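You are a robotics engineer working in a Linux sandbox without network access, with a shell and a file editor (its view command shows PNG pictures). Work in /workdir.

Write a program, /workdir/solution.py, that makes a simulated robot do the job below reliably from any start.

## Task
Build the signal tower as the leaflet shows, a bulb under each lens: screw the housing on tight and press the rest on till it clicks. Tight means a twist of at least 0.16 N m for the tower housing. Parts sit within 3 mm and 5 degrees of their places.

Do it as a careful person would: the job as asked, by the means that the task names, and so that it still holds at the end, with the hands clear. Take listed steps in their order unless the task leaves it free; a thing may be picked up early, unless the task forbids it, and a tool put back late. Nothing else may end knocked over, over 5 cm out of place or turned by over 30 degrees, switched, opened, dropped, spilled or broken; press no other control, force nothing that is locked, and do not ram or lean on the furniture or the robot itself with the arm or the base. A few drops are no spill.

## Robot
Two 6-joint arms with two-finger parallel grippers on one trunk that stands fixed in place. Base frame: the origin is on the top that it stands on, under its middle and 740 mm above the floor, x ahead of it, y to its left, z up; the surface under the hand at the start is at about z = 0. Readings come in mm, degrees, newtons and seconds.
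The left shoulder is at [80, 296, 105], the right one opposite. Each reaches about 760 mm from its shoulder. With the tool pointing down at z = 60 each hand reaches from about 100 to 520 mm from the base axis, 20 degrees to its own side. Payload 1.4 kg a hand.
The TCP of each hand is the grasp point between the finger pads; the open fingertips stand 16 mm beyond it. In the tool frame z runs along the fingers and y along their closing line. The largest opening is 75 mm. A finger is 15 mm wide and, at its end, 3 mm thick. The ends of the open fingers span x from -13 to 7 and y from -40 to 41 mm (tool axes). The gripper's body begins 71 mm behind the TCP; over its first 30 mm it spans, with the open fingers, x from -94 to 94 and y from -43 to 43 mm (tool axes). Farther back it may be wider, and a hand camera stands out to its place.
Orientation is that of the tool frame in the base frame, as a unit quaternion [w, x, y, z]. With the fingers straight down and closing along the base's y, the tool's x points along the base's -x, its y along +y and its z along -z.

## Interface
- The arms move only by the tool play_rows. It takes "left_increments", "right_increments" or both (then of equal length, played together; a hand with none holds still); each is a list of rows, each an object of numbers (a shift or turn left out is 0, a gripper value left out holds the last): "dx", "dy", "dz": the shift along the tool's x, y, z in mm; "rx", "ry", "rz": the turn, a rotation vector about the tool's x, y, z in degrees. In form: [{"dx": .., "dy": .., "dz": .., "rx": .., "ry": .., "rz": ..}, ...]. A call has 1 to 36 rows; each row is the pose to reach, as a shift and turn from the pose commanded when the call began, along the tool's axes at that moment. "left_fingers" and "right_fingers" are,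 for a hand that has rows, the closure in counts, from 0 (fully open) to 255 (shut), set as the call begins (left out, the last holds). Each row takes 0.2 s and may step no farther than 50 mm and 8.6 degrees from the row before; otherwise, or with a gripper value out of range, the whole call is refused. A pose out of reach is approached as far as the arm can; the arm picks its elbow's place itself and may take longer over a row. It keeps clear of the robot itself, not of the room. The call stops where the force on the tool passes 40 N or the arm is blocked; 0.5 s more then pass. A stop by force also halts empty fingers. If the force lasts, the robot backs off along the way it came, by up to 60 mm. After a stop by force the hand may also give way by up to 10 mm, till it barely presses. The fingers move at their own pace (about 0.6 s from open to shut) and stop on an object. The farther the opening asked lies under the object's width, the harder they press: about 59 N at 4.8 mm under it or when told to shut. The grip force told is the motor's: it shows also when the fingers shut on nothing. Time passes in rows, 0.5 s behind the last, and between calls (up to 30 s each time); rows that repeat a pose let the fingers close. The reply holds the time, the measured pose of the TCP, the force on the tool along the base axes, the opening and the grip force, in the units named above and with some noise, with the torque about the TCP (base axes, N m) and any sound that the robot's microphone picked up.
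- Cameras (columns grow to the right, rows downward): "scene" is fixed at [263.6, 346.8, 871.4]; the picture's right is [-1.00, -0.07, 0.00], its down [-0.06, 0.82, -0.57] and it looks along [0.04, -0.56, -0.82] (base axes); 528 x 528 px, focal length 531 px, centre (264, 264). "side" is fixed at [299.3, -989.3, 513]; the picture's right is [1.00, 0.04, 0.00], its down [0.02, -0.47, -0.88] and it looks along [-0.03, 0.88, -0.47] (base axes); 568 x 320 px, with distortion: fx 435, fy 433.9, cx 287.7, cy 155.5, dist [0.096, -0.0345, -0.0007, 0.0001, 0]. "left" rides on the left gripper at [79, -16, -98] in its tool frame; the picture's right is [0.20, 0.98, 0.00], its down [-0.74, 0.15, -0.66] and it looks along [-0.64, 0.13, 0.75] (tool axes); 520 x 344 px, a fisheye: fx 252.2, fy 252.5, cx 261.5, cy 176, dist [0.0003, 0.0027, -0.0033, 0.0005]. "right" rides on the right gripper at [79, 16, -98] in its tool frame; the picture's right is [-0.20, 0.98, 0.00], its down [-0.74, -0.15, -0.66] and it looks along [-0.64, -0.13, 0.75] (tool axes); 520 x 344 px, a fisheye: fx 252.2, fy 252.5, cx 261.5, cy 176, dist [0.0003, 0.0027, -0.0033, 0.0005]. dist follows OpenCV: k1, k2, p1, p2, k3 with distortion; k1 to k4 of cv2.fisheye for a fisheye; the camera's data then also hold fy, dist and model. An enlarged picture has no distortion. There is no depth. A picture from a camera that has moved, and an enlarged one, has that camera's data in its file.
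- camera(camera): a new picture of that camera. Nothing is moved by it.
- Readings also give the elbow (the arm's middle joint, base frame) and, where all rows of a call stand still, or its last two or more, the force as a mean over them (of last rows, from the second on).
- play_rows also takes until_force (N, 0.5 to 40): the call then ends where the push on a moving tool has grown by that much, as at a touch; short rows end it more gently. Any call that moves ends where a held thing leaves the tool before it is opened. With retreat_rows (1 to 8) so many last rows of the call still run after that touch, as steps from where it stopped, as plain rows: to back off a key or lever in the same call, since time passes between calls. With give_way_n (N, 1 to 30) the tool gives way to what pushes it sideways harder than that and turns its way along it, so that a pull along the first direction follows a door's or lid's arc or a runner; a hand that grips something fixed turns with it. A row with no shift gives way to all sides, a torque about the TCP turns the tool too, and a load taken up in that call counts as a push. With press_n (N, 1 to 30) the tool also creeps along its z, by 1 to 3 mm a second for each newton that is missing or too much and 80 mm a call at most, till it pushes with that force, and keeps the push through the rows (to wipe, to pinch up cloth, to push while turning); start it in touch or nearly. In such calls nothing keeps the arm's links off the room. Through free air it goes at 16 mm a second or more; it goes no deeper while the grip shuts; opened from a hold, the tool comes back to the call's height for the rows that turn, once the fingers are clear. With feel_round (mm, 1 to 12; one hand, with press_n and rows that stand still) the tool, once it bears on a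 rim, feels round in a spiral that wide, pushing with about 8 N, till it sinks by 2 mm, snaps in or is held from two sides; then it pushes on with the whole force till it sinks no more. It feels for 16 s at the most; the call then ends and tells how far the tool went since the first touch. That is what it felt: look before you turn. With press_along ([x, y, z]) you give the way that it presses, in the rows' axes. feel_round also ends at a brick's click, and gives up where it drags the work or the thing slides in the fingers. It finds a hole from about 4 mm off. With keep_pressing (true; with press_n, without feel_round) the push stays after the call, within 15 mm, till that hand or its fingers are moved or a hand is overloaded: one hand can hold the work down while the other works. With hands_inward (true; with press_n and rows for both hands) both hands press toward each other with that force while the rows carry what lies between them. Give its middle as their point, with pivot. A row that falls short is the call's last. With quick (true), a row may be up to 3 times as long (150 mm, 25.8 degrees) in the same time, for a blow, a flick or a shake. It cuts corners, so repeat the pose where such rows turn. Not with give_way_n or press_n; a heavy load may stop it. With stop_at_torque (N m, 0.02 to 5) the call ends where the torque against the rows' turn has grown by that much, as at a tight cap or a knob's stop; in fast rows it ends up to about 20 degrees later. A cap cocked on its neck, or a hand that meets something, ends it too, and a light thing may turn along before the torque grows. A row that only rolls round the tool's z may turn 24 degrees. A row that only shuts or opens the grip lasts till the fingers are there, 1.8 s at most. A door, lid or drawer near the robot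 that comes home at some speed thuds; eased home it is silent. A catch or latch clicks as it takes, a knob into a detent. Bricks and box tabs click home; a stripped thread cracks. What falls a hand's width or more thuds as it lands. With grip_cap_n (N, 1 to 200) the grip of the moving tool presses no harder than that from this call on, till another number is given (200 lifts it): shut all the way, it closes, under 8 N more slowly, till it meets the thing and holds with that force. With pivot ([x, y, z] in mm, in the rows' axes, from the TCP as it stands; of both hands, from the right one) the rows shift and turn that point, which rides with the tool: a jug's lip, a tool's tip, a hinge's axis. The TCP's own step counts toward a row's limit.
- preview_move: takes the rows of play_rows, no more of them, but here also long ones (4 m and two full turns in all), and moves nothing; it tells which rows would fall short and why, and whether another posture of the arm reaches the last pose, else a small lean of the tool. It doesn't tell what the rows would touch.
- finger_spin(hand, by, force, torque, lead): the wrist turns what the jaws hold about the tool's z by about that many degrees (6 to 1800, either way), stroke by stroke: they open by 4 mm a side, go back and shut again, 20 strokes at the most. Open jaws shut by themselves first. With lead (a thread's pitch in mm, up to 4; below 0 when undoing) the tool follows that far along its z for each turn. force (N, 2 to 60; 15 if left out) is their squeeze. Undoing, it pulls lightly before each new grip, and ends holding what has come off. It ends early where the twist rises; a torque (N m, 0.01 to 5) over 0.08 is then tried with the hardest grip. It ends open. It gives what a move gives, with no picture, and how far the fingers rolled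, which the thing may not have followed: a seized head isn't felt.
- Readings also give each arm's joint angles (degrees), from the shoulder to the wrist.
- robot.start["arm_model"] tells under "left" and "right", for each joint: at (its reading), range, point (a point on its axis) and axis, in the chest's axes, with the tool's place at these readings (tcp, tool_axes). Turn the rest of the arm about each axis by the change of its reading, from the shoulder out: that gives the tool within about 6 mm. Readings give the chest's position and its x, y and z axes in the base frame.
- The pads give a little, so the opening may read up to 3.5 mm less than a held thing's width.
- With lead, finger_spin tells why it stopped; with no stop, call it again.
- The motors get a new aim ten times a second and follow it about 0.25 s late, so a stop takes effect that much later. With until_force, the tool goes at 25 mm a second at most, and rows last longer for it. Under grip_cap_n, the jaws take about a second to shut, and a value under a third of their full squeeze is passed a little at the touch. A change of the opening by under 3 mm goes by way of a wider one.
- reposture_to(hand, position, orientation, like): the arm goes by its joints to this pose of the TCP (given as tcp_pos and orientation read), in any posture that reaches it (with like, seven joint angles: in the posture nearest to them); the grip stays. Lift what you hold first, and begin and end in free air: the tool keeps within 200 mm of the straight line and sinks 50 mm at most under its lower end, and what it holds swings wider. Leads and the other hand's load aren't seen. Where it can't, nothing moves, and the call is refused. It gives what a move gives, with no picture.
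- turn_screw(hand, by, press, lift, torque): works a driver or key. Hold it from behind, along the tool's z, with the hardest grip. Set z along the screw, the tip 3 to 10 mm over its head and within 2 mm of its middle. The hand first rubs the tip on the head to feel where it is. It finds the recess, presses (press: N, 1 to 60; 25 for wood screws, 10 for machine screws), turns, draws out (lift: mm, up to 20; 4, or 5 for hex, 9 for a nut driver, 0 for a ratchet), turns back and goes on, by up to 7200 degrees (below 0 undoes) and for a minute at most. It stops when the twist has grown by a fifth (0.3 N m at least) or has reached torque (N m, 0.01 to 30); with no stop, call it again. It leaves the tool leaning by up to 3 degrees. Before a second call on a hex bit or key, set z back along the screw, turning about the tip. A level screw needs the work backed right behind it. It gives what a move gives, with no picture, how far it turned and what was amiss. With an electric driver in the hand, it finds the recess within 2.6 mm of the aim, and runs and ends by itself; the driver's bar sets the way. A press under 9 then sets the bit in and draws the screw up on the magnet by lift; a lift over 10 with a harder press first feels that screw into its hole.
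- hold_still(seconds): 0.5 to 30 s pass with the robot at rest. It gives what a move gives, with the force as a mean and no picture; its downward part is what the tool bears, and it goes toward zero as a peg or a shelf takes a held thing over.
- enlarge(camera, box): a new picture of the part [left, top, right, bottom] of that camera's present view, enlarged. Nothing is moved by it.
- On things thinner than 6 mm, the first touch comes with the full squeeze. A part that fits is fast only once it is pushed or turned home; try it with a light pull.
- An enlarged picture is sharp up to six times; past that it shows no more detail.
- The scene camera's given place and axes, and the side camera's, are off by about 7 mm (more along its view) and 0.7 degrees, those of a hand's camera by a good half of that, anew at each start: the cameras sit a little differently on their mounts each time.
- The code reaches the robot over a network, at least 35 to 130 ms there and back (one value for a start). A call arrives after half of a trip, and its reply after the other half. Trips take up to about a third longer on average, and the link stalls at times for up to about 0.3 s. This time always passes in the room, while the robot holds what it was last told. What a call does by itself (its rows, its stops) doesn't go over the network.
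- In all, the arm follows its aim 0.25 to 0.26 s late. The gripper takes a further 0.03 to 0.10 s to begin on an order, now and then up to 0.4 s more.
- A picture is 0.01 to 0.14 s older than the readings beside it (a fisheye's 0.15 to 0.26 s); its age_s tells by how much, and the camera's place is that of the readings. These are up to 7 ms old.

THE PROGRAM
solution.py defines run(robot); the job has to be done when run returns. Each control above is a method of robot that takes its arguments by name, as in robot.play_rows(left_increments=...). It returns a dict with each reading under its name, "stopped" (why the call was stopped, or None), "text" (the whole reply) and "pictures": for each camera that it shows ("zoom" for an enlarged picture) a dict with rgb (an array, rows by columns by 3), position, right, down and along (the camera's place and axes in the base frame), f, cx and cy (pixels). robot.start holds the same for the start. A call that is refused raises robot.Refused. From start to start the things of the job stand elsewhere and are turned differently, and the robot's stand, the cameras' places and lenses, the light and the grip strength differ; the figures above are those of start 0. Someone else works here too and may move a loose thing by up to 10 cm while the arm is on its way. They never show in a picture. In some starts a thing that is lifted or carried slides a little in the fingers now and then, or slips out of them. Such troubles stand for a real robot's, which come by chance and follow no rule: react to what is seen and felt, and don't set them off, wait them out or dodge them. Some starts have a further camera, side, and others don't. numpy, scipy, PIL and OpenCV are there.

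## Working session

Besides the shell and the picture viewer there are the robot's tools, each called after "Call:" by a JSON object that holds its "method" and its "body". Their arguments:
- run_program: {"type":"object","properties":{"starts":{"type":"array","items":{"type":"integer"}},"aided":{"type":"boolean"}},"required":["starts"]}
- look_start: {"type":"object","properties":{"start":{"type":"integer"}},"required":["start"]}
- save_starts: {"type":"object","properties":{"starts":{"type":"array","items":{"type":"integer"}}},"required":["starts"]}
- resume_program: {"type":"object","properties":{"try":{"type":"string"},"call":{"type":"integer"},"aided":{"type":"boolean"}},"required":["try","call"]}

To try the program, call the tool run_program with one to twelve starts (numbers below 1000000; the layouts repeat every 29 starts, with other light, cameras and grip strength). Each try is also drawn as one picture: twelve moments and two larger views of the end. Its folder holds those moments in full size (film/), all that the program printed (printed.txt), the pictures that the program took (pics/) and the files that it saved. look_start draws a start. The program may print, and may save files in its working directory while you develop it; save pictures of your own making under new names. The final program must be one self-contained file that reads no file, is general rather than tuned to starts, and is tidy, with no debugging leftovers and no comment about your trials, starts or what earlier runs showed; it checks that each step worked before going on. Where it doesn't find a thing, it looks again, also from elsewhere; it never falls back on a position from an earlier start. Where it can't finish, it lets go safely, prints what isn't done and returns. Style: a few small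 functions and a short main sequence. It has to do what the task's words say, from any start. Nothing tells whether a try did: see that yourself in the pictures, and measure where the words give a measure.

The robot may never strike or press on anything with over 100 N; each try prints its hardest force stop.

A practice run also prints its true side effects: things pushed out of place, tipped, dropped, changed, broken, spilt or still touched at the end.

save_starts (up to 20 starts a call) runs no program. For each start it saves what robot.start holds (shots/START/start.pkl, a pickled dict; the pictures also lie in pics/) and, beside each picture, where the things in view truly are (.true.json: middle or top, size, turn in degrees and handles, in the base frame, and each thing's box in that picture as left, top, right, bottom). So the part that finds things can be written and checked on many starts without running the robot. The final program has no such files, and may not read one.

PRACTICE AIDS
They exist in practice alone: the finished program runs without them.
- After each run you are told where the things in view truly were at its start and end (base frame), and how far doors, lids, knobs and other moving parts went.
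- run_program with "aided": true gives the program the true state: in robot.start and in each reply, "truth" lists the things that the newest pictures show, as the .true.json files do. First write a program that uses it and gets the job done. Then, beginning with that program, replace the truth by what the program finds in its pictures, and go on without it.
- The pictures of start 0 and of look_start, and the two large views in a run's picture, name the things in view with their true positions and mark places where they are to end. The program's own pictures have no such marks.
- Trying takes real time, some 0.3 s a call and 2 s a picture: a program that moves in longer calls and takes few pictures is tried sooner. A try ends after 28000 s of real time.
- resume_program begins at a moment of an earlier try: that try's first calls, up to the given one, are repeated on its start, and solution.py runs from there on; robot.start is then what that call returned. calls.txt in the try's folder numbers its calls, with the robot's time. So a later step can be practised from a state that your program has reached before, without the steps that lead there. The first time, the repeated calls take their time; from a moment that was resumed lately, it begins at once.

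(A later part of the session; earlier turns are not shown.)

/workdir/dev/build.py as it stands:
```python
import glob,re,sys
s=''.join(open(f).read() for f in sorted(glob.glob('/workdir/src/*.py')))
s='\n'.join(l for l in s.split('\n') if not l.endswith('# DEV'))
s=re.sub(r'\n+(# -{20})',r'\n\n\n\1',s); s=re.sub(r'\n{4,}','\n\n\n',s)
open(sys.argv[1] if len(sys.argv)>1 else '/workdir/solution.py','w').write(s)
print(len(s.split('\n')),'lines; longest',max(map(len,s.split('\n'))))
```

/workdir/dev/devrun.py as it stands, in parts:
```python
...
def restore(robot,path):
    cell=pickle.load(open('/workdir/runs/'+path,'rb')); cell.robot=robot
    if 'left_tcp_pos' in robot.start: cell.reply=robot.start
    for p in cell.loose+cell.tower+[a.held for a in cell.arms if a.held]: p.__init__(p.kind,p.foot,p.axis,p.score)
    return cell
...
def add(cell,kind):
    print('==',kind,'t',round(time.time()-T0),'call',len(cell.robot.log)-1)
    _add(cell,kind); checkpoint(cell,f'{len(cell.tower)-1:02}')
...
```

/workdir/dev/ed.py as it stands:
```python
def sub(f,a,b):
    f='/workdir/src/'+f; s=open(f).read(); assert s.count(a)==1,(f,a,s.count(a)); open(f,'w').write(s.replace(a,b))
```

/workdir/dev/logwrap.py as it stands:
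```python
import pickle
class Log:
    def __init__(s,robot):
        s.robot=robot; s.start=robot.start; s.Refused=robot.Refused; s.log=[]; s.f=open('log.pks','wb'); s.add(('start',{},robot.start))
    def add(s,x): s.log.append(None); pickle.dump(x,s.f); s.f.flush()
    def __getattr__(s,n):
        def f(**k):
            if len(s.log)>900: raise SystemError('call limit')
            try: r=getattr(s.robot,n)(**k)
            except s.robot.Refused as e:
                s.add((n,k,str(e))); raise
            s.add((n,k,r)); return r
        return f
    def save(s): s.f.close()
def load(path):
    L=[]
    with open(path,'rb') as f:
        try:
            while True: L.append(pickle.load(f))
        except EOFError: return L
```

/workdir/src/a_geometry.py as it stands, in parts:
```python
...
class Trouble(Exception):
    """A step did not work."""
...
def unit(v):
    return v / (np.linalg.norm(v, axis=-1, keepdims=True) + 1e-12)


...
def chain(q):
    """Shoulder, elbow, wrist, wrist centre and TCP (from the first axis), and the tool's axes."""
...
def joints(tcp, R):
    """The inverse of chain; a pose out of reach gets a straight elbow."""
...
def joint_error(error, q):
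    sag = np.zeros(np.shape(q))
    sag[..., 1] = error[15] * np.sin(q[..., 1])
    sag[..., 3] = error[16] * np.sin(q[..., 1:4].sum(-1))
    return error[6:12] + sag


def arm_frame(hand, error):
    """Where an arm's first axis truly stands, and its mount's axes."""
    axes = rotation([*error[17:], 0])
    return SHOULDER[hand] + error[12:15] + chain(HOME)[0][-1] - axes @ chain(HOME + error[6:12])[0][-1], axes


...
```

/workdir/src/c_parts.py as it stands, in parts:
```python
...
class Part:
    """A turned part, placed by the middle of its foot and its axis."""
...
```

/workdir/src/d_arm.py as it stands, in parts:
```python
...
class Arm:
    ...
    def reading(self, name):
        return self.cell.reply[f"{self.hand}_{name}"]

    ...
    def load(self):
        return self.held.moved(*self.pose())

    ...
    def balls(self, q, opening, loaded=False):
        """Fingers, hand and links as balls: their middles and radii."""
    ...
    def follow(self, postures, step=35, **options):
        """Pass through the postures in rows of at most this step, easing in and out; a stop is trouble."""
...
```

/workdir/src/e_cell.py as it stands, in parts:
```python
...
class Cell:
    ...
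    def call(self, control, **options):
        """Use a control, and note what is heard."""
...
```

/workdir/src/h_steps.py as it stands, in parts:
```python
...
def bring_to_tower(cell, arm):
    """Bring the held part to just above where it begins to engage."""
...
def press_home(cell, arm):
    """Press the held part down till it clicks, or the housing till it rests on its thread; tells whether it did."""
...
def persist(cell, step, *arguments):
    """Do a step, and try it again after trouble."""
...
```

```bash
cd /workdir/dev && cat ed.py && python3 - <<'E'
from ed import sub
sub('a_geometry','''def joints(tcp, R):
    """The inverse of chain; a pose out of reach gets a straight elbow."""''','''def joints(tcp, R, least_bend=0.):
    """The inverse of chain; a pose out of reach gets the least bend at the elbow."""''')
sub('a_geometry','''    bend = np.arccos(np.clip((dot(wrist, wrist) - UPPER_ARM ** 2 - FOREARM ** 2) / (2 * UPPER_ARM * FOREARM), -1, 1))
''','''    stretch = (dot(wrist, wrist) - UPPER_ARM ** 2 - FOREARM ** 2) / (2 * UPPER_ARM * FOREARM)
    bend = np.arccos(np.clip(stretch, -1, np.cos(least_bend)))
''')
sub('d_arm','''        return joints((tcp - origin) @ axes, axes.T @ R)''','''        return joints((tcp - origin) @ axes, axes.T @ R, np.radians(12))''')
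sub('d_arm','''    def balls(self, q, opening, loaded=False):
        """Fingers, hand and links as balls: their middles and radii."""
        (shoulder, elbow, wrist, centre, tcp), R = chain(q)''','''    def balls(self, q, opening, loaded=False, as_read=False):
        """Fingers, hand and links as balls: their middles and radii, truly or as the robot reads them."""
        (shoulder, elbow, wrist, centre, tcp), R = chain(q - as_read * joint_error(self.error, q))''')
sub('d_arm','''        origin, axes = arm_frame(self.hand, self.error)
        return origin + middles @ axes.T''','''        origin, axes = arm_frame(self.hand, self.error * (not as_read))
        return origin + middles @ axes.T''')
sub('d_arm','''        hand, upper_arm = middles[..., :-13, :], middles[..., None, -5:, :]
''','''        read = self.balls(q, opening, self.held and not planning, as_read=True)[0]
        hand, upper_arm = read[..., :-13, :], read[..., None, -5:, :]
''')
sub('d_arm','''        way = np.r_[0, np.cumsum(np.maximum(np.linalg.norm(np.diff(tcp, axis=0), axis=1) / step, turns / 6.5) + 1e-9)]
''','''        creep = np.abs(np.diff(1000 / (np.degrees(fine[:, 2]) + 15)))       # a nearly straight elbow follows only slowly
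        way = np.r_[0, np.cumsum(np.max([np.linalg.norm(np.diff(tcp, axis=0), axis=1) / step, turns / 6.5, creep], 0) + 1e-9)]
''')
sub('g_plan','''        costs += sum(20 *''','''        costs += np.maximum(30 - np.degrees(q[:, free, 2]).min(0), 0)       # a stretched arm strays from its readings
        costs += sum(20 *''')
sub('e_cell','''        self.reply = self.call(control, **options)
        return''','''        self.reply = self.call(control, **options)
        if "pop" in self.heard:
            self.heard = ""
            if self.tower and self.tower[-1].kind == "bulb":        # it may be out of its socket, and is looked for anew
                self.focus = self.tower.pop().foot * [1, 1, 0]
            raise Trouble("a catch came open")
        return''')
sub('h_steps','''def turn_housing(arm, stroke):''','''def build_up(cell, count):
    """Go on in the leaflet's order until so many parts are on the base."""
    while len(cell.tower) <= count:
        add(cell, ORDER[len(cell.tower) - 1])


def turn_housing(arm, stroke):''')
sub('h_steps','''        for kind in ORDER:
            persist(cell, add, kind)
''','''        for count, kind in enumerate(ORDER, 1):
            persist(cell, build_up, count)
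''')
sub('h_steps','''    """After trouble: rise clear, and stand a part that is still held on the table."""
''','''    """After trouble: let the arms settle, rise clear, and stand a part that is still held on the table."""
    cell.act("hold_still", seconds=3)
''')
E
python3 build.py /tmp/x.py; cat > /workdir/solution.py <<'E'
import sys; sys.path.insert(0,'/workdir/dev')
import devrun as D
from devrun import *
def run(robot):
    robot=D.ROBOT[0]=Log(robot); cell=restore(robot,'039_start119/cell_08.pkl'); arm=cell.arms[0]
    arm.held=Part('red',[13.03,-0.62,25.66],unit(np.array([-.57,0,-.82])))
    cell.loose=[p for p in cell.loose if p.kind!='red']
    def tell(n):
        r=cell.call('camera',camera='scene'); m=arm.load().middle
        T=min((t for t in r['truth'] if t['name']=='lens'),key=lambda t:np.linalg.norm(t['centre']-m))
        print(n,'t',cell.reply['t'],'q',np.degrees(arm.q())[:4].round(),'true-believed',(T['centre']-m).round(),'F',arm.reading('force'))
    def go(q,step=35):
        try: arm.follow(np.vstack([arm.q(),np.radians(q)]),step)
        except Trouble as e: print(e)
    cell.act('hold_still',seconds=2); tell('start')
    go([16,30,50,60,0,0]); tell('back')
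    for b in (12,16,20,25):
        go([16,60-b/2,b,75-b/2,0,0]); tell(f'out{b}')
        go([16,30,50,60,0,0]); tell('back')
    go([16,54,12,69,0,0]); tell('out12')
    bring_to_tower(cell,arm); print(press_home(cell,arm))
E
```

```text
def sub(f,a,b):
    f='/workdir/src/'+f; s=open(f).read(); assert s.count(a)==1,(f,a,s.count(a)); open(f,'w').write(s.replace(a,b))
1537 lines; longest 128Traceback (most recent call last):
  File "<stdin>", line 2, in <module>
  File "/workdir/dev/ed.py", line 2, in sub
    f='/workdir/src/'+f; s=open(f).read(); assert s.count(a)==1,(f,a,s.count(a)); open(f,'w').write(s.replace(a,b))
                           ~~~~^^^
FileNotFoundError: [Errno 2] No such file or directory: '/workdir/src/a_geometry'
```

Call:
{"method": "resume_program", "body": {"try": "039_start119", "call": 200, "aided": true}}

```text
start 119: the program crashed; ended at 486 s after 23 calls; force stops 0; side effects: tower red is still touched; picture: runs/043_start119/film.png
truly, at the start (base frame, mm): tower housing middle [216.0, -110.0, 21.0], turned -135.0 degrees; led bulb middle [474.0, 225.0, 13.0], turned 151.0 degrees; lens middle [406.0, 139.0, 21.0], turned 32.0 degrees; led bulb middle [289.0, 263.0, 13.0], turned -171.0 degrees; lens middle [262.0, 338.0, 21.0], turned 11.0 degrees; led bulb middle [592.0, 231.0, 13.0], turned 53.0 degrees; lens middle [246.0, 183.0, 21.0], turned 139.0 degrees; led bulb middle [338.0, 317.0, 13.0], turned -150.0 degrees; lens middle [611.0, 466.0, 21.0], turned -111.0 degrees; buzzer middle [93.0, 42.0, 16.0], turned 90.0 degrees; tower cap middle [518.0, 271.0, 10.0], turned -58.0 degrees; leaflet middle [576.0, 10.0, 133.0], turned -132.0 degrees
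truly, at the end (base frame, mm): tower housing middle [354.0, 212.0, 29.0], turned -78.0 degrees; lens middle [353.0, 212.0, 63.0], turned 51.0 degrees; lens middle [353.0, 212.0, 97.0], turned -38.0 degrees; led bulb middle [350.0, 208.0, 160.0], turned 90.0 degrees; lens middle [353.0, 212.0, 131.0], turned 129.0 degrees; lens middle [367.0, 235.0, 178.0], turned -137.0 degrees; buzzer middle [93.0, 42.0, 16.0], turned 90.0 degrees; tower cap middle [518.0, 271.0, 10.0], turned -58.0 degrees; leaflet middle [576.0, 10.0, 133.0], turned -132.0 degrees
start t 448.4 q [16. 67.  5. 74.] true-believed [-21.  -7. -10.] F [2.0, 0.3, -1.1]
the left arm was stopped: stopped in row 11 (left hand): the arm was blocked; the commanded pose is now the measured one
back t 451.7 q [16. 29. 51. 57.] true-believed [ -67.  -19. -115.] F [-2.6, -1.0, -2.4]
out12 t 455.7 q [16. 56.  9. 72.] true-believed [-8. -2. 10.] F [1.9, 1.3, -0.4]
the left arm was stopped: stopped in row 11 (left hand): the arm was blocked; the commanded pose is now the measured one
back t 459.0 q [16. 29. 52. 58.] true-believed [-39. -12. -69.] F [-1.7, 0.3, -1.1]
out16 t 462.8 q [16. 52. 16. 67.] true-believed [-7. -3. -8.] F [3.9, 0.8, -0.1]
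back t 465.4 q [16. 30. 50. 58.] true-believed [-14.  -5. -30.] F [1.0, 1.2, -1.1]
out20 t 469.0 q [16. 52. 15. 69.] true-believed [-6. -3. -1.] F [2.6, 1.5, 0.8]
back t 471.6 q [16. 30. 52. 58.] true-believed [-21.  -7. -41.] F [0.0, -0.4, -2.2]
out25 t 475.2 q [16. 47. 24. 64.] true-believed [-3. -1. -3.] F [-1.2, 0.5, 0.1]
back t 477.4 q [16. 30. 50. 59.] true-believed [ 0. -0. -2.] F [-0.8, -0.2, -1.6]
out12 t 481.2 q [16. 53. 13. 69.] true-believed [-4. -2.  9.] F [2.6, 1.1, 0.3]
Traceback (most recent call last):
  File "solution.py", line 21, in run
    bring_to_tower(cell,arm); print(press_home(cell,arm))
    ~~~~~~~~~~~~~~^^^^^^^^^^
  File "/workdir/src/h_steps.py", line 218, in bring_to_tower
    carry(arm, target, top + 15, cell.posts(tower=[]))
    ~~~~~^^^^^^^^^^^^^^^^^^^^^^^^^^^^^^^^^^^^^^^^^^^^^
  File "/workdir/src/h_steps.py", line 133, in carry
    arm.travel(arm.solve(held_over(arm, target.foot + height * UP, R), R))
    ~~~~~~~~~~^^^^^^^^^^^^^^^^^^^^^^^^^^^^^^^^^^^^^^^^^^^^^^^^^^^^^^^^^^^^
  File "/workdir/src/d_arm.py", line 162, in travel
    self.follow(self.route(goal), **options)
    ~~~~~~~~~~~^^^^^^^^^^^^^^^^^^^^^^^^^^^^^
  File "/workdir/src/d_arm.py", line 158, in follow
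    raise Trouble(f"the {self.hand} arm fell short")
devrun.Trouble: the left arm fell short
```

```bash
cd /workdir/dev && cat > ed.py <<'E'
def sub(f,a,b):
    f='/workdir/src/'+f.removesuffix('.py')+'.py'; s=open(f).read(); assert s.count(a)==1,(f,a,s.count(a)); open(f,'w').write(s.replace(a,b))
E
python3 - <<'E'
from ed import sub
sub('a_geometry','''def joints(tcp, R):
    """The inverse of chain; a pose out of reach gets a straight elbow."""''','''def joints(tcp, R, least_bend=0.):
    """The inverse of chain; a pose out of reach gets the least bend at the elbow."""''')
sub('a_geometry','''    bend = np.arccos(np.clip((dot(wrist, wrist) - UPPER_ARM ** 2 - FOREARM ** 2) / (2 * UPPER_ARM * FOREARM), -1, 1))
''','''    stretch = (dot(wrist, wrist) - UPPER_ARM ** 2 - FOREARM ** 2) / (2 * UPPER_ARM * FOREARM)
    bend = np.arccos(np.clip(stretch, -1, np.cos(least_bend)))
''')
sub('d_arm','''        return joints((tcp - origin) @ axes, axes.T @ R)''','''        return joints((tcp - origin) @ axes, axes.T @ R, np.radians(12))''')
sub('d_arm','''    def balls(self, q, opening, loaded=False):
        """Fingers, hand and links as balls: their middles and radii."""
        (shoulder, elbow, wrist, centre, tcp), R = chain(q)''','''    def balls(self, q, opening, loaded=False, as_read=False):
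        """Fingers, hand and links as balls: their middles and radii, truly or as the robot reads them."""
        (shoulder, elbow, wrist, centre, tcp), R = chain(q - as_read * joint_error(self.error, q))''')
sub('d_arm','''        origin, axes = arm_frame(self.hand, self.error)
        return origin + middles @ axes.T''','''        origin, axes = arm_frame(self.hand, self.error * (not as_read))
        return origin + middles @ axes.T''')
sub('d_arm','''        hand, upper_arm = middles[..., :-13, :], middles[..., None, -5:, :]
''','''        read = self.balls(q, opening, self.held and not planning, as_read=True)[0]
        hand, upper_arm = read[..., :-13, :], read[..., None, -5:, :]
''')
sub('d_arm','''        way = np.r_[0, np.cumsum(np.maximum(np.linalg.norm(np.diff(tcp, axis=0), axis=1) / step, turns / 6.5) + 1e-9)]
''','''        creep = np.abs(np.diff(1000 / (np.degrees(fine[:, 2]) + 15)))       # a nearly straight elbow follows only slowly
        way = np.r_[0, np.cumsum(np.max([np.linalg.norm(np.diff(tcp, axis=0), axis=1) / step, turns / 6.5, creep], 0) + 1e-9)]
''')
sub('g_plan','''        costs += sum(20 *''','''        costs += np.maximum(30 - np.degrees(q[:, free, 2]).min(0), 0)       # a stretched arm strays from its readings
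        costs += sum(20 *''')
sub('e_cell','''        self.reply = self.call(control, **options)
        return''','''        self.reply = self.call(control, **options)
        if "pop" in self.heard:
            self.heard = ""
            if self.tower and self.tower[-1].kind == "bulb":        # it may be out of its socket, and is looked for anew
                self.focus = self.tower.pop().foot * [1, 1, 0]
            raise Trouble("a catch came open")
        return''')
sub('h_steps','''def turn_housing(arm, stroke):''','''def build_up(cell, count):
    """Go on in the leaflet's order until so many parts are on the base."""
    while len(cell.tower) <= count:
        add(cell, ORDER[len(cell.tower) - 1])


def turn_housing(arm, stroke):''')
sub('h_steps','''        for kind in ORDER:
            persist(cell, add, kind)
''','''        for count, kind in enumerate(ORDER, 1):
            persist(cell, build_up, count)
''')
sub('h_steps','''    """After trouble: rise clear, and stand a part that is still held on the table."""
''','''    """After trouble: let the arms settle, rise clear, and stand a part that is still held on the table."""
    cell.act("hold_still", seconds=3)
''')
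print('edited')
E
python3 build.py /tmp/x.py
```

```text
edited
1553 lines; longest 128
```

Call:
{"method": "resume_program", "body": {"try": "039_start119", "call": 200, "aided": true}}

```text
start 119: the program ran to its end; ended at 528 s after 32 calls; force stops 0; side effects: tower red is still touched; picture: runs/044_start119/film.png
truly, at the start (base frame, mm): tower housing middle [216.0, -110.0, 21.0], turned -135.0 degrees; led bulb middle [474.0, 225.0, 13.0], turned 151.0 degrees; lens middle [406.0, 139.0, 21.0], turned 32.0 degrees; led bulb middle [289.0, 263.0, 13.0], turned -171.0 degrees; lens middle [262.0, 338.0, 21.0], turned 11.0 degrees; led bulb middle [592.0, 231.0, 13.0], turned 53.0 degrees; lens middle [246.0, 183.0, 21.0], turned 139.0 degrees; led bulb middle [338.0, 317.0, 13.0], turned -150.0 degrees; lens middle [611.0, 466.0, 21.0], turned -111.0 degrees; buzzer middle [93.0, 42.0, 16.0], turned 90.0 degrees; tower cap middle [518.0, 271.0, 10.0], turned -58.0 degrees; leaflet middle [576.0, 10.0, 133.0], turned -132.0 degrees
truly, at the end (base frame, mm): tower housing middle [354.0, 212.0, 29.0], turned -78.0 degrees; lens middle [354.0, 212.0, 63.0], turned 51.0 degrees; lens middle [354.0, 212.0, 97.0], turned -38.0 degrees; led bulb middle [354.0, 212.0, 158.0], turned 63.0 degrees; lens middle [354.0, 212.0, 131.0], turned 129.0 degrees; lens middle [354.0, 212.0, 166.0], turned -140.0 degrees; buzzer middle [93.0, 42.0, 16.0], turned 90.0 degrees; tower cap middle [518.0, 271.0, 10.0], turned -58.0 degrees; leaflet middle [576.0, 10.0, 133.0], turned -132.0 degrees
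start t 448.4 q [16. 67.  5. 74.] true-believed [-21.  -7. -10.] F [2.0, 0.3, -1.1]
back t 458.0 q [16. 30. 50. 60.] true-believed [ 1. -1. -2.] F [-0.6, 0.4, -1.8]
out12 t 465.0 q [16. 57.  6. 73.] true-believed [-21.  -5. -16.] F [1.3, 1.3, -0.6]
back t 473.9 q [16. 31. 49. 61.] true-believed [ 1. -1. -1.] F [3.3, 1.7, 0.6]
out16 t 479.9 q [16. 53. 15. 68.] true-believed [-9. -3. -8.] F [1.8, 1.3, 0.8]
back t 485.2 q [16. 29. 51. 59.] true-believed [ 1.  1. -1.] F [2.2, 0.4, -0.6]
out20 t 490.6 q [16. 50. 19. 65.] true-believed [-6. -2. -5.] F [-0.4, 0.6, 0.2]
back t 494.8 q [16. 31. 50. 60.] true-believed [ 0.  0. -2.] F [0.9, 0.4, -0.2]
out25 t 499.4 q [16. 47. 25. 63.] true-believed [-3. -1. -4.] F [-1.5, -0.1, -1.3]
back t 502.8 q [16. 30. 50. 59.] true-believed [ 1.  0. -2.] F [-1.5, -0.2, -1.6]
out12 t 509.8 q [16. 55. 10. 71.] true-believed [-17.  -4. -13.] F [1.1, -0.6, -0.4]
  held [12.71 -0.37 26.  ] [-0.57 -0.   -0.82] 0.66 48.8
  tower [ 0.32  0.41 -0.89] [ 0. -0.  1.] 0.71
  held [13.14 -0.43 25.5 ] [-0.58  0.   -0.82] 0.63 48.8
  tower [ 0.78 -0.45 -0.97] [ 0.01 -0.    1.  ] 0.85
  miss [1.72 1.65 1.  ] 0.7
  held [12.66 -0.16 25.46] [-0.58  0.   -0.81] 0.68 48.8
  tower [ 0.92  0.02 -0.53] [ 0. -0.  1.] 0.86
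  miss [-0.86  0.48  0.53] 0.2
  pressed heard: snapheard: snap [-4.7, 0.9, 10.2] [ 0.88  0.2  -0.48]
True
```

```bash
cd /workdir && cat > solution.py <<'E'
import sys; sys.path.insert(0,'/workdir/dev')
import devrun as D
from devrun import *
def run(robot):
    f=open('/workdir/runs/039_start119/log.pks','rb')
    for i in range(203): n,k,r=pickle.load(f)
    robot=D.ROBOT[0]=Log(robot); cell=restore(robot,'039_start119/cell_08.pkl'); arm=cell.arms[0]
    arm.held=Part('red',[13.03,-0.62,25.66],unit(np.array([-.57,0,-.82])))
    cell.loose=[p for p in cell.loose if p.kind!='red']; cell.heard=''
    out=sys.stdout; sys.stdout=open('out.txt','w',buffering=1)
    try:
        try: cell.act(n,**k)
        except Trouble as e: print('trouble',e); persist(cell,recover)
        for count in (9,10): persist(cell,build_up,count)
    finally:
        sys.stdout=out; print(''.join(l[:150].rstrip()+'\n' for l in open('out.txt') if l.startswith(('trouble','==','ferry','take','  press','  search','  exam'))))
E
```

```text
(no output)
```

Call:
{"method": "resume_program", "body": {"try": "039_start119", "call": 200}}

```text
start 119: the program ran to its end; ended at 548 s after 46 calls; force stops 0; side effects: none; picture: runs/045_start119/film.png
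truly, at the start (base frame, mm): tower housing middle [216.0, -110.0, 21.0], turned -135.0 degrees; led bulb middle [474.0, 225.0, 13.0], turned 151.0 degrees; lens middle [406.0, 139.0, 21.0], turned 32.0 degrees; led bulb middle [289.0, 263.0, 13.0], turned -171.0 degrees; lens middle [262.0, 338.0, 21.0], turned 11.0 degrees; led bulb middle [592.0, 231.0, 13.0], turned 53.0 degrees; lens middle [246.0, 183.0, 21.0], turned 139.0 degrees; led bulb middle [338.0, 317.0, 13.0], turned -150.0 degrees; lens middle [611.0, 466.0, 21.0], turned -111.0 degrees; buzzer middle [93.0, 42.0, 16.0], turned 90.0 degrees; tower cap middle [518.0, 271.0, 10.0], turned -58.0 degrees; leaflet middle [576.0, 10.0, 133.0], turned -132.0 degrees
truly, at the end (base frame, mm): tower housing middle [354.0, 212.0, 29.0], turned -78.0 degrees; lens middle [354.0, 212.0, 63.0], turned 51.0 degrees; lens middle [354.0, 212.0, 97.0], turned -38.0 degrees; led bulb middle [354.0, 212.0, 158.0], turned 63.0 degrees; lens middle [354.0, 212.0, 131.0], turned 129.0 degrees; lens middle [354.0, 212.0, 166.0], turned -140.0 degrees; buzzer middle [354.0, 212.0, 195.0], turned -140.0 degrees; tower cap middle [518.0, 271.0, 10.0], turned -58.0 degrees; leaflet middle [576.0, 10.0, 133.0], turned -132.0 degrees
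== red t 16 call 1
trouble: the left arm fell short
== red t 62 call 9
take red [213.09 480.51   0.  ] left 28.0 -4.1
  pressed heard: snap [-0.5, -1.0, 9.4] [ 0.32 -0.24 -0.86]
== buzzer t 123 call 27
take buzzer [91.95 40.89  0.  ] left 35.0 -7.9
  pressed heard: snap [-1.9, 1.5, 8.7] [ 0.57 -1.05 -1.23]
```

```bash
cd /workdir && python3 - <<'E'
s=open('solution.py').read()
s=s.replace("        try: cell.act(n,**k)\n","        try: cell.act('hold_still',seconds=2); bring_to_tower(cell,arm); cell.heard='pop'; cell.act('hold_still',seconds=1)\n").replace("(9,10)","(9,)")
open('solution.py','w').write(s)
E
```

```text
(no output)
```

Call:
{"method": "resume_program", "body": {"try": "039_start119", "call": 200}}

```text
start 119: the program ran to its end; ended at 580 s after 66 calls; force stops 0; side effects: none; picture: runs/046_start119/film.png
truly, at the start (base frame, mm): tower housing middle [216.0, -110.0, 21.0], turned -135.0 degrees; led bulb middle [474.0, 225.0, 13.0], turned 151.0 degrees; lens middle [406.0, 139.0, 21.0], turned 32.0 degrees; led bulb middle [289.0, 263.0, 13.0], turned -171.0 degrees; lens middle [262.0, 338.0, 21.0], turned 11.0 degrees; led bulb middle [592.0, 231.0, 13.0], turned 53.0 degrees; lens middle [246.0, 183.0, 21.0], turned 139.0 degrees; led bulb middle [338.0, 317.0, 13.0], turned -150.0 degrees; lens middle [611.0, 466.0, 21.0], turned -111.0 degrees; buzzer middle [93.0, 42.0, 16.0], turned 90.0 degrees; tower cap middle [518.0, 271.0, 10.0], turned -58.0 degrees; leaflet middle [576.0, 10.0, 133.0], turned -132.0 degrees
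truly, at the end (base frame, mm): tower housing middle [354.0, 212.0, 29.0], turned -78.0 degrees; lens middle [354.0, 212.0, 63.0], turned 51.0 degrees; lens middle [354.0, 212.0, 97.0], turned -38.0 degrees; led bulb middle [354.0, 212.0, 158.0], turned 124.0 degrees; lens middle [354.0, 212.0, 131.0], turned 129.0 degrees; lens middle [354.0, 212.0, 166.0], turned -121.0 degrees; buzzer middle [93.0, 42.0, 16.0], turned 90.0 degrees; tower cap middle [518.0, 271.0, 10.0], turned -58.0 degrees; leaflet middle [576.0, 10.0, 133.0], turned -132.0 degrees
trouble a catch came open
== bulb t 90 call 17
  examine bulb [352.81 210.62 148.2 ] [(array([352.43, 210.06, 157.84]), array([0., 0., 1.]), np.float32(0.6482717))]
take bulb [352.43 210.06 144.84] left 28.0 -8.9
trouble: a catch came open
== bulb t 139 call 33
take bulb [240.28 121.78   0.  ] left 28.0 -5.0
  pressed heard: snap [-3.3, 0.0, 8.3] [ 1.9   1.71 -1.92]
== red t 183 call 49
take red [479.94 150.09   0.  ] left 28.0 -5.4
  pressed heard: snap [-3.2, -0.5, 7.9] [-0.43  0.5  -0.8 ]
```

```bash
cd /workdir && printf "import sys; sys.path.insert(0,'/workdir/dev')\nfrom devrun import *\n" > solution.py
```

```text
(no output)
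```

Call:
{"method": "run_program", "body": {"starts": [127,128,129,130,131,132,133,134,135,136,137,138], "aided": false}}

```text
start 127: the program ran to its end; ended at 621 s after 255 calls; force stops 0; side effects: none; picture: runs/047_start127/film.png
truly, at the start (base frame, mm): tower housing middle [88.0, 56.0, 21.0], turned 60.0 degrees; led bulb middle [501.0, 296.0, 13.0], turned -39.0 degrees; lens middle [252.0, 130.0, 21.0], turned -124.0 degrees; led bulb middle [570.0, 270.0, 13.0], turned 99.0 degrees; lens middle [326.0, 282.0, 21.0], turned -30.0 degrees; led bulb middle [362.0, 107.0, 13.0], turned 109.0 degrees; lens middle [442.0, 259.0, 21.0], turned -159.0 degrees; led bulb middle [286.0, 392.0, 13.0], turned -5.0 degrees; lens middle [590.0, 556.0, 21.0], turned -79.0 degrees; buzzer middle [234.0, 230.0, 16.0], turned -14.0 degrees; tower cap middle [343.0, 479.0, 10.0], turned -167.0 degrees; leaflet middle [546.0, 62.0, 133.0], turned -134.0 degrees
truly, at the end (base frame, mm): tower housing middle [354.0, 212.0, 29.0], turned 55.0 degrees; led bulb middle [354.0, 212.0, 90.0], turned -70.0 degrees; lens middle [354.0, 212.0, 63.0], turned -114.0 degrees; led bulb middle [354.0, 212.0, 158.0], turned 110.0 degrees; lens middle [354.0, 212.0, 97.0], turned 10.0 degrees; led bulb middle [354.0, 212.0, 56.0], turned 120.0 degrees; lens middle [354.0, 212.0, 131.0], turned -161.0 degrees; led bulb middle [354.0, 212.0, 124.0], turned -45.0 degrees; lens middle [354.0, 212.0, 166.0], turned -119.0 degrees; buzzer middle [354.0, 212.0, 195.0], turned -53.0 degrees; tower cap middle [354.0, 212.0, 213.0], turned 143.0 degrees; leaflet middle [546.0, 62.0, 133.0], turned -134.0 degrees
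trouble: the left arm was stopped: stopped in row 7 (left hand): the held thing left the tool; the commanded pose is now the measured one
The tower is built. [1225s cpu 163]

start 128: the program ran to its end; ended at 1436 s after 486 calls; force stops 0; side effects: none; picture: runs/047_start128/film.png
truly, at the start (base frame, mm): tower housing middle [136.0, -41.0, 21.0], turned 65.0 degrees; led bulb middle [245.0, -313.0, 13.0], turned -52.0 degrees; lens middle [223.0, -432.0, 21.0], turned 83.0 degrees; led bulb middle [415.0, 112.0, 13.0], turned -67.0 degrees; lens middle [379.0, -148.0, 21.0], turned -75.0 degrees; led bulb middle [383.0, 40.0, 13.0], turned 122.0 degrees; lens middle [363.0, -575.0, 21.0], turned 96.0 degrees; led bulb middle [250.0, -276.0, 13.0], turned 12.0 degrees; lens middle [337.0, 226.0, 21.0], turned -132.0 degrees; buzzer middle [328.0, -320.0, 16.0], turned -91.0 degrees; tower cap middle [159.0, 120.0, 10.0], turned 58.0 degrees; leaflet middle [584.0, -124.0, 133.0], turned -82.0 degrees
truly, at the end (base frame, mm): tower housing middle [300.0, -200.0, 29.0], turned 119.0 degrees; led bulb middle [300.0, -200.0, 90.0], turned 58.0 degrees; lens middle [300.0, -200.0, 63.0], turned -137.0 degrees; led bulb middle [300.0, -200.0, 158.0], turned -67.0 degrees; lens middle [300.0, -200.0, 97.0], turned -15.0 degrees; led bulb middle [300.0, -200.0, 124.0], turned 123.0 degrees; lens middle [300.0, -200.0, 131.0], turned -174.0 degrees; led bulb middle [300.0, -200.0, 56.0], turned 12.0 degrees; lens middle [300.0, -200.0, 166.0], turned -141.0 degrees; buzzer middle [300.0, -200.0, 195.0], turned -61.0 degrees; tower cap middle [300.0, -200.0, 213.0], turned -22.0 degrees
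trouble: the right arm was stopped: stopped in row 12 (right hand): the held thing left the tool; the commanded pose is now the measured one
trouble: the right arm was stopped: stopped in row 11 (right hand): the held thing left the tool; the commanded pose is now the measured one
trouble: the cap did not go home
The tower is built. [2342s cpu 461]

start 129: the program ran to its end; ended at 682 s after 289 calls; force stops 0; side effects: none; picture: runs/047_start129/film.png
truly, at the start (base frame, mm): tower housing middle [138.0, 185.0, 21.0], turned 3.0 degrees; led bulb middle [332.0, 448.0, 13.0], turned 146.0 degrees; lens middle [270.0, 168.0, 21.0], turned -33.0 degrees; led bulb middle [363.0, 290.0, 13.0], turned 76.0 degrees; lens middle [581.0, 375.0, 21.0], turned 44.0 degrees; led bulb middle [260.0, 423.0, 13.0], turned -24.0 degrees; lens middle [188.0, -104.0, 21.0], turned -152.0 degrees; led bulb middle [164.0, 42.0, 13.0], turned 88.0 degrees; lens middle [673.0, 334.0, 21.0], turned 103.0 degrees; buzzer middle [499.0, 196.0, 16.0], turned 85.0 degrees; tower cap middle [584.0, 613.0, 10.0], turned -93.0 degrees; leaflet middle [516.0, -37.0, 133.0], turned -135.0 degrees
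truly, at the end (base frame, mm): tower housing middle [354.0, 212.0, 29.0], turned -7.0 degrees; led bulb middle [354.0, 212.0, 90.0], turned 136.0 degrees; lens middle [354.0, 212.0, 63.0], turned -43.0 degrees; led bulb middle [354.0, 212.0, 124.0], turned 16.0 degrees; lens middle [354.0, 212.0, 97.0], turned 24.0 degrees; led bulb middle [354.0, 212.0, 56.0], turned -43.0 degrees; lens middle [354.0, 212.0, 131.0], turned -91.0 degrees; lens middle [354.0, 212.0, 166.0], turned 84.0 degrees; buzzer middle [354.0, 212.0, 195.0], turned 105.0 degrees; tower cap middle [354.0, 212.0, 213.0], turned -143.0 degrees; leaflet middle [516.0, -37.0, 133.0], turned -135.0 degrees
trouble: the bulb is not where it was
trouble: the bulb is not where it was
The tower is built. [1319s cpu 165]

start 130: the program ran to its end; ended at 605 s after 246 calls; force stops 0; side effects: none; picture: runs/047_start130/film.png
truly, at the start (base frame, mm): tower housing middle [249.0, 247.0, 21.0], turned -4.0 degrees; led bulb middle [610.0, 313.0, 13.0], turned -157.0 degrees; lens middle [207.0, 48.0, 21.0], turned 125.0 degrees; led bulb middle [445.0, 291.0, 13.0], turned 76.0 degrees; lens middle [503.0, 223.0, 21.0], turned -176.0 degrees; led bulb middle [370.0, 498.0, 13.0], turned -165.0 degrees; lens middle [296.0, 162.0, 21.0], turned 82.0 degrees; led bulb middle [608.0, 258.0, 13.0], turned -22.0 degrees; lens middle [694.0, 341.0, 21.0], turned 160.0 degrees; buzzer middle [264.0, 366.0, 16.0], turned 177.0 degrees; tower cap middle [639.0, 413.0, 10.0], turned -175.0 degrees; leaflet middle [590.0, 37.0, 133.0], turned -138.0 degrees
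truly, at the end (base frame, mm): tower housing middle [354.0, 212.0, 29.0], turned -2.0 degrees; led bulb middle [354.0, 212.0, 124.0], turned -167.0 degrees; lens middle [354.0, 212.0, 63.0], turned -175.0 degrees; led bulb middle [354.0, 212.0, 56.0], turned 96.0 degrees; lens middle [354.0, 212.0, 97.0], turned -156.0 degrees; led bulb middle [354.0, 212.0, 158.0], turned 156.0 degrees; lens middle [354.0, 212.0, 131.0], turned 42.0 degrees; led bulb middle [354.0, 212.0, 90.0], turned -32.0 degrees; lens middle [354.0, 212.0, 166.0], turned 150.0 degrees; buzzer middle [354.0, 212.0, 195.0], turned 127.0 degrees; tower cap middle [354.0, 212.0, 213.0], turned 165.0 degrees
The tower is built. [1195s cpu 141]

start 131: the program ran to its end; ended at 928 s after 359 calls; force stops 0; side effects: none; picture: runs/047_start131/film.png
truly, at the start (base frame, mm): tower housing middle [360.0, -255.0, 21.0], turned 175.0 degrees; led bulb middle [398.0, 48.0, 13.0], turned 113.0 degrees; lens middle [238.0, -240.0, 21.0], turned 42.0 degrees; led bulb middle [336.0, 195.0, 13.0], turned -102.0 degrees; lens middle [257.0, 256.0, 21.0], turned 33.0 degrees; led bulb middle [392.0, 7.0, 13.0], turned 20.0 degrees; lens middle [205.0, -325.0, 21.0], turned -162.0 degrees; led bulb middle [146.0, -151.0, 13.0], turned -15.0 degrees; lens middle [191.0, 166.0, 21.0], turned 17.0 degrees; buzzer middle [363.0, -416.0, 16.0], turned 114.0 degrees; tower cap middle [413.0, 207.0, 10.0], turned -27.0 degrees; leaflet middle [561.0, -157.0, 133.0], turned -90.0 degrees
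truly, at the end (base frame, mm): tower housing middle [300.0, -100.0, 29.0], turned -149.0 degrees; led bulb middle [300.0, -100.0, 124.0], turned 114.0 degrees; lens middle [300.0, -100.0, 63.0], turned 52.0 degrees; lens middle [300.0, -100.0, 97.0], turned -47.0 degrees; led bulb middle [300.0, -100.0, 56.0], turned 1.0 degrees; lens middle [300.0, -100.0, 131.0], turned -72.0 degrees; led bulb middle [300.0, -100.0, 90.0], turned 5.0 degrees; lens middle [300.0, -100.0, 166.0], turned -59.0 degrees; buzzer middle [300.0, -100.0, 195.0], turned 160.0 degrees; tower cap middle [300.0, -100.0, 213.0], turned -49.0 degrees
trouble: the right arm was stopped: stopped in row 9 (right hand): the held thing left the tool; the commanded pose is now the measured one
trouble: the right arm was stopped: stopped in row 10 (right hand): the held thing left the tool; the commanded pose is now the measured one
trouble: the left arm was stopped: stopped in row 11 (left hand): the held thing left the tool; the commanded pose is now the measured one
trouble: the right arm was stopped: stopped in row 11 (right hand): the held thing left the tool; the commanded pose is now the measured one
The tower is built. [1664s cpu 254]

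start 132: the program ran to its end; ended at 646 s after 272 calls; force stops 0; side effects: none; picture: runs/047_start132/film.png
truly, at the start (base frame, mm): tower housing middle [104.0, 40.0, 21.0], turned 123.0 degrees; led bulb middle [509.0, 196.0, 13.0], turned -27.0 degrees; lens middle [203.0, 160.0, 21.0], turned 136.0 degrees; led bulb middle [432.0, 130.0, 13.0], turned -79.0 degrees; lens middle [441.0, 221.0, 21.0], turned -14.0 degrees; led bulb middle [583.0, 354.0, 13.0], turned -136.0 degrees; lens middle [313.0, 103.0, 21.0], turned 42.0 degrees; led bulb middle [630.0, 273.0, 13.0], turned -168.0 degrees; lens middle [506.0, 299.0, 21.0], turned 97.0 degrees; buzzer middle [156.0, 263.0, 16.0], turned -43.0 degrees; tower cap middle [474.0, 535.0, 10.0], turned 138.0 degrees; leaflet middle [535.0, 4.0, 133.0], turned -131.0 degrees
truly, at the end (base frame, mm): tower housing middle [354.0, 212.0, 29.0], turned -173.0 degrees; led bulb middle [354.0, 212.0, 90.0], turned -6.0 degrees; lens middle [354.0, 212.0, 63.0], turned 126.0 degrees; led bulb middle [354.0, 212.0, 56.0], turned -69.0 degrees; lens middle [354.0, 212.0, 97.0], turned -4.0 degrees; led bulb middle [354.0, 212.0, 124.0], turned -156.0 degrees; lens middle [354.0, 212.0, 131.0], turned 72.0 degrees; led bulb middle [354.0, 212.0, 158.0], turned 172.0 degrees; lens middle [354.0, 212.0, 166.0], turned 77.0 degrees; buzzer middle [354.0, 212.0, 195.0], turned -162.0 degrees; tower cap middle [354.0, 212.0, 213.0], turned 88.0 degrees; leaflet middle [535.0, 4.0, 133.0], turned -131.0 degrees
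The tower is built. [1283s cpu 166]

start 133: the program ran to its end; ended at 598 s after 252 calls; force stops 0; side effects: none; picture: runs/047_start133/film.png
truly, at the start (base frame, mm): tower housing middle [199.0, 93.0, 21.0], turned -121.0 degrees; led bulb middle [554.0, 228.0, 13.0], turned -19.0 degrees; lens middle [326.0, 300.0, 21.0], turned -139.0 degrees; led bulb middle [228.0, 193.0, 13.0], turned 163.0 degrees; lens middle [245.0, 419.0, 21.0], turned -158.0 degrees; led bulb middle [601.0, 477.0, 13.0], turned -163.0 degrees; lens middle [186.0, -14.0, 21.0], turned -50.0 degrees; led bulb middle [413.0, 579.0, 13.0], turned -24.0 degrees; lens middle [495.0, 199.0, 21.0], turned -16.0 degrees; buzzer middle [407.0, 95.0, 16.0], turned -158.0 degrees; tower cap middle [618.0, 399.0, 10.0], turned -103.0 degrees; leaflet middle [594.0, 30.0, 133.0], turned -133.0 degrees
truly, at the end (base frame, mm): tower housing middle [354.0, 212.0, 29.0], turned -73.0 degrees; led bulb middle [354.0, 212.0, 90.0], turned -39.0 degrees; lens middle [354.0, 212.0, 63.0], turned -129.0 degrees; led bulb middle [354.0, 212.0, 56.0], turned 143.0 degrees; lens middle [354.0, 212.0, 97.0], turned 132.0 degrees; led bulb middle [354.0, 212.0, 124.0], turned 178.0 degrees; lens middle [354.0, 212.0, 131.0], turned 11.0 degrees; led bulb middle [354.0, 212.0, 158.0], turned -83.0 degrees; lens middle [354.0, 212.0, 166.0], turned -57.0 degrees; buzzer middle [354.0, 212.0, 195.0], turned -147.0 degrees; tower cap middle [354.0, 212.0, 213.0], turned -132.0 degrees
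The tower is built. [1218s cpu 159]

start 134: the program ran to its end; ended at 608 s after 257 calls; force stops 0; side effects: none; picture: runs/047_start134/film.png
truly, at the start (base frame, mm): tower housing middle [272.0, 104.0, 21.0], turned -33.0 degrees; led bulb middle [255.0, 222.0, 13.0], turned -149.0 degrees; lens middle [180.0, 9.0, 21.0], turned -148.0 degrees; led bulb middle [436.0, 264.0, 13.0], turned -145.0 degrees; lens middle [608.0, 401.0, 21.0], turned 82.0 degrees; led bulb middle [446.0, 209.0, 13.0], turned -104.0 degrees; lens middle [308.0, 329.0, 21.0], turned -116.0 degrees; led bulb middle [197.0, 302.0, 13.0], turned -29.0 degrees; lens middle [588.0, 529.0, 21.0], turned -125.0 degrees; buzzer middle [417.0, 126.0, 16.0], turned 83.0 degrees; tower cap middle [344.0, 469.0, 10.0], turned -86.0 degrees; leaflet middle [569.0, 44.0, 133.0], turned -136.0 degrees
truly, at the end (base frame, mm): tower housing middle [354.0, 212.0, 29.0], turned 0.0 degrees; led bulb middle [354.0, 212.0, 124.0], turned -168.0 degrees; lens middle [354.0, 212.0, 63.0], turned -99.0 degrees; led bulb middle [354.0, 212.0, 90.0], turned -155.0 degrees; lens middle [354.0, 212.0, 97.0], turned 62.0 degrees; led bulb middle [354.0, 212.0, 56.0], turned -94.0 degrees; lens middle [354.0, 212.0, 131.0], turned -156.0 degrees; led bulb middle [354.0, 212.0, 158.0], turned -109.0 degrees; lens middle [354.0, 212.0, 166.0], turned -165.0 degrees; buzzer middle [354.0, 212.0, 195.0], turned 74.0 degrees; tower cap middle [354.0, 212.0, 213.0], turned -137.0 degrees; leaflet middle [569.0, 44.0, 133.0], turned -136.0 degrees
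The tower is built. [1215s cpu 163]

start 135: the program ran to its end; ended at 574 s after 246 calls; force stops 0; side effects: none; picture: runs/047_start135/film.png
truly, at the start (base frame, mm): tower housing middle [189.0, 136.0, 21.0], turned -79.0 degrees; led bulb middle [642.0, 411.0, 13.0], turned 132.0 degrees; lens middle [234.0, -2.0, 21.0], turned -89.0 degrees; led bulb middle [307.0, 288.0, 13.0], turned -179.0 degrees; lens middle [452.0, 222.0, 21.0], turned 138.0 degrees; led bulb middle [368.0, 459.0, 13.0], turned -150.0 degrees; lens middle [123.0, -102.0, 21.0], turned 45.0 degrees; led bulb middle [365.0, 398.0, 13.0], turned -146.0 degrees; lens middle [489.0, 293.0, 21.0], turned -65.0 degrees; buzzer middle [357.0, 105.0, 16.0], turned -78.0 degrees; tower cap middle [235.0, 350.0, 10.0], turned 27.0 degrees; leaflet middle [503.0, -41.0, 133.0], turned -142.0 degrees
truly, at the end (base frame, mm): tower housing middle [354.0, 212.0, 29.0], turned -74.0 degrees; led bulb middle [354.0, 212.0, 158.0], turned 102.0 degrees; lens middle [354.0, 212.0, 63.0], turned -49.0 degrees; led bulb middle [354.0, 212.0, 56.0], turned 160.0 degrees; lens middle [354.0, 212.0, 97.0], turned 88.0 degrees; led bulb middle [354.0, 212.0, 124.0], turned 161.0 degrees; lens middle [354.0, 212.0, 131.0], turned 105.0 degrees; led bulb middle [354.0, 212.0, 90.0], turned 174.0 degrees; lens middle [354.0, 212.0, 166.0], turned -74.0 degrees; buzzer middle [354.0, 212.0, 195.0], turned -57.0 degrees; tower cap middle [354.0, 212.0, 213.0], turned -43.0 degrees; leaflet middle [503.0, -41.0, 133.0], turned -142.0 degrees
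The tower is built. [1161s cpu 140]

start 136: the program ran to its end; ended at 630 s after 260 calls; force stops 0; side effects: none; picture: runs/047_start136/film.png
truly, at the start (base frame, mm): tower housing middle [231.0, -387.0, 21.0], turned 162.0 degrees; led bulb middle [198.0, -145.0, 13.0], turned 132.0 degrees; lens middle [188.0, -211.0, 21.0], turned -25.0 degrees; led bulb middle [314.0, 94.0, 13.0], turned 64.0 degrees; lens middle [311.0, 244.0, 21.0], turned -111.0 degrees; led bulb middle [349.0, -180.0, 13.0], turned 144.0 degrees; lens middle [269.0, -196.0, 21.0], turned -173.0 degrees; led bulb middle [396.0, -237.0, 13.0], turned -32.0 degrees; lens middle [137.0, -131.0, 21.0], turned 76.0 degrees; buzzer middle [410.0, -453.0, 16.0], turned -120.0 degrees; tower cap middle [344.0, -27.0, 10.0], turned 157.0 degrees; leaflet middle [591.0, -22.0, 133.0], turned -94.0 degrees
truly, at the end (base frame, mm): tower housing middle [300.0, -100.0, 29.0], turned -87.0 degrees; led bulb middle [300.0, -100.0, 90.0], turned 152.0 degrees; lens middle [300.0, -100.0, 63.0], turned -35.0 degrees; led bulb middle [300.0, -100.0, 158.0], turned 54.0 degrees; lens middle [300.0, -100.0, 97.0], turned -161.0 degrees; led bulb middle [300.0, -100.0, 56.0], turned 174.0 degrees; lens middle [300.0, -100.0, 131.0], turned 167.0 degrees; led bulb middle [300.0, -100.0, 124.0], turned -2.0 degrees; lens middle [300.0, -100.0, 166.0], turned 97.0 degrees; buzzer middle [300.0, -100.0, 195.0], turned -60.0 degrees; tower cap middle [300.0, -100.0, 213.0], turned 177.0 degrees
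The tower is built. [1272s cpu 161]

start 137: the program ran to its end; ended at 851 s after 314 calls; force stops 0; side effects: none; picture: runs/047_start137/film.png
truly, at the start (base frame, mm): tower housing middle [149.0, 225.0, 21.0], turned -137.0 degrees; led bulb middle [398.0, 106.0, 13.0], turned -149.0 degrees; lens middle [118.0, 96.0, 21.0], turned 38.0 degrees; led bulb middle [218.0, 166.0, 13.0], turned -14.0 degrees; lens middle [361.0, 463.0, 21.0], turned 119.0 degrees; led bulb middle [241.0, 339.0, 13.0], turned 118.0 degrees; lens middle [289.0, 217.0, 21.0], turned -112.0 degrees; led bulb middle [299.0, 26.0, 13.0], turned 128.0 degrees; lens middle [638.0, 432.0, 21.0], turned 170.0 degrees; buzzer middle [127.0, -57.0, 16.0], turned -178.0 degrees; tower cap middle [516.0, 312.0, 10.0], turned -123.0 degrees; leaflet middle [526.0, -43.0, 133.0], turned -134.0 degrees
truly, at the end (base frame, mm): tower housing middle [283.0, 141.0, 29.0], turned 167.0 degrees; led bulb middle [283.0, 141.0, 124.0], turned -139.0 degrees; lens middle [283.0, 141.0, 63.0], turned 28.0 degrees; led bulb middle [283.0, 141.0, 56.0], turned -45.0 degrees; lens middle [283.0, 141.0, 97.0], turned 49.0 degrees; led bulb middle [283.0, 141.0, 158.0], turned 28.0 degrees; lens middle [283.0, 141.0, 131.0], turned -62.0 degrees; led bulb middle [283.0, 141.0, 90.0], turned 137.0 degrees; lens middle [283.0, 141.0, 166.0], turned 130.0 degrees; buzzer middle [283.0, 141.0, 195.0], turned -146.0 degrees; tower cap middle [283.0, 141.0, 213.0], turned -173.0 degrees; leaflet middle [526.0, -43.0, 133.0], turned -134.0 degrees
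trouble: the left arm was stopped: stopped in row 12 (left hand): the held thing left the tool; the commanded pose is now the measured one
The tower is built. [1586s cpu 240]

start 138: the program ran to its end; ended at 554 s after 232 calls; force stops 0; side effects: none; picture: runs/047_start138/film.png
truly, at the start (base frame, mm): tower housing middle [349.0, 83.0, 21.0], turned -127.0 degrees; led bulb middle [403.0, 405.0, 13.0], turned 169.0 degrees; lens middle [177.0, -64.0, 21.0], turned 27.0 degrees; led bulb middle [510.0, 299.0, 13.0], turned -127.0 degrees; lens middle [657.0, 390.0, 21.0], turned -7.0 degrees; led bulb middle [511.0, 212.0, 13.0], turned -124.0 degrees; lens middle [250.0, 184.0, 21.0], turned 79.0 degrees; led bulb middle [514.0, 360.0, 13.0], turned -170.0 degrees; lens middle [441.0, 121.0, 21.0], turned -131.0 degrees; buzzer middle [234.0, 346.0, 16.0], turned 24.0 degrees; tower cap middle [425.0, 494.0, 10.0], turned 133.0 degrees; leaflet middle [605.0, 58.0, 133.0], turned -135.0 degrees
truly, at the end (base frame, mm): tower housing middle [354.0, 212.0, 29.0], turned -113.0 degrees; led bulb middle [354.0, 212.0, 124.0], turned 120.0 degrees; lens middle [354.0, 212.0, 63.0], turned 87.0 degrees; led bulb middle [354.0, 212.0, 90.0], turned -158.0 degrees; lens middle [354.0, 212.0, 97.0], turned -27.0 degrees; led bulb middle [354.0, 212.0, 56.0], turned -134.0 degrees; lens middle [354.0, 212.0, 131.0], turned 59.0 degrees; led bulb middle [354.0, 212.0, 158.0], turned 180.0 degrees; lens middle [354.0, 212.0, 166.0], turned -141.0 degrees; buzzer middle [354.0, 212.0, 195.0], turned -55.0 degrees; tower cap middle [354.0, 212.0, 213.0], turned 83.0 degrees
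The tower is built. [1136s cpu 136]
```

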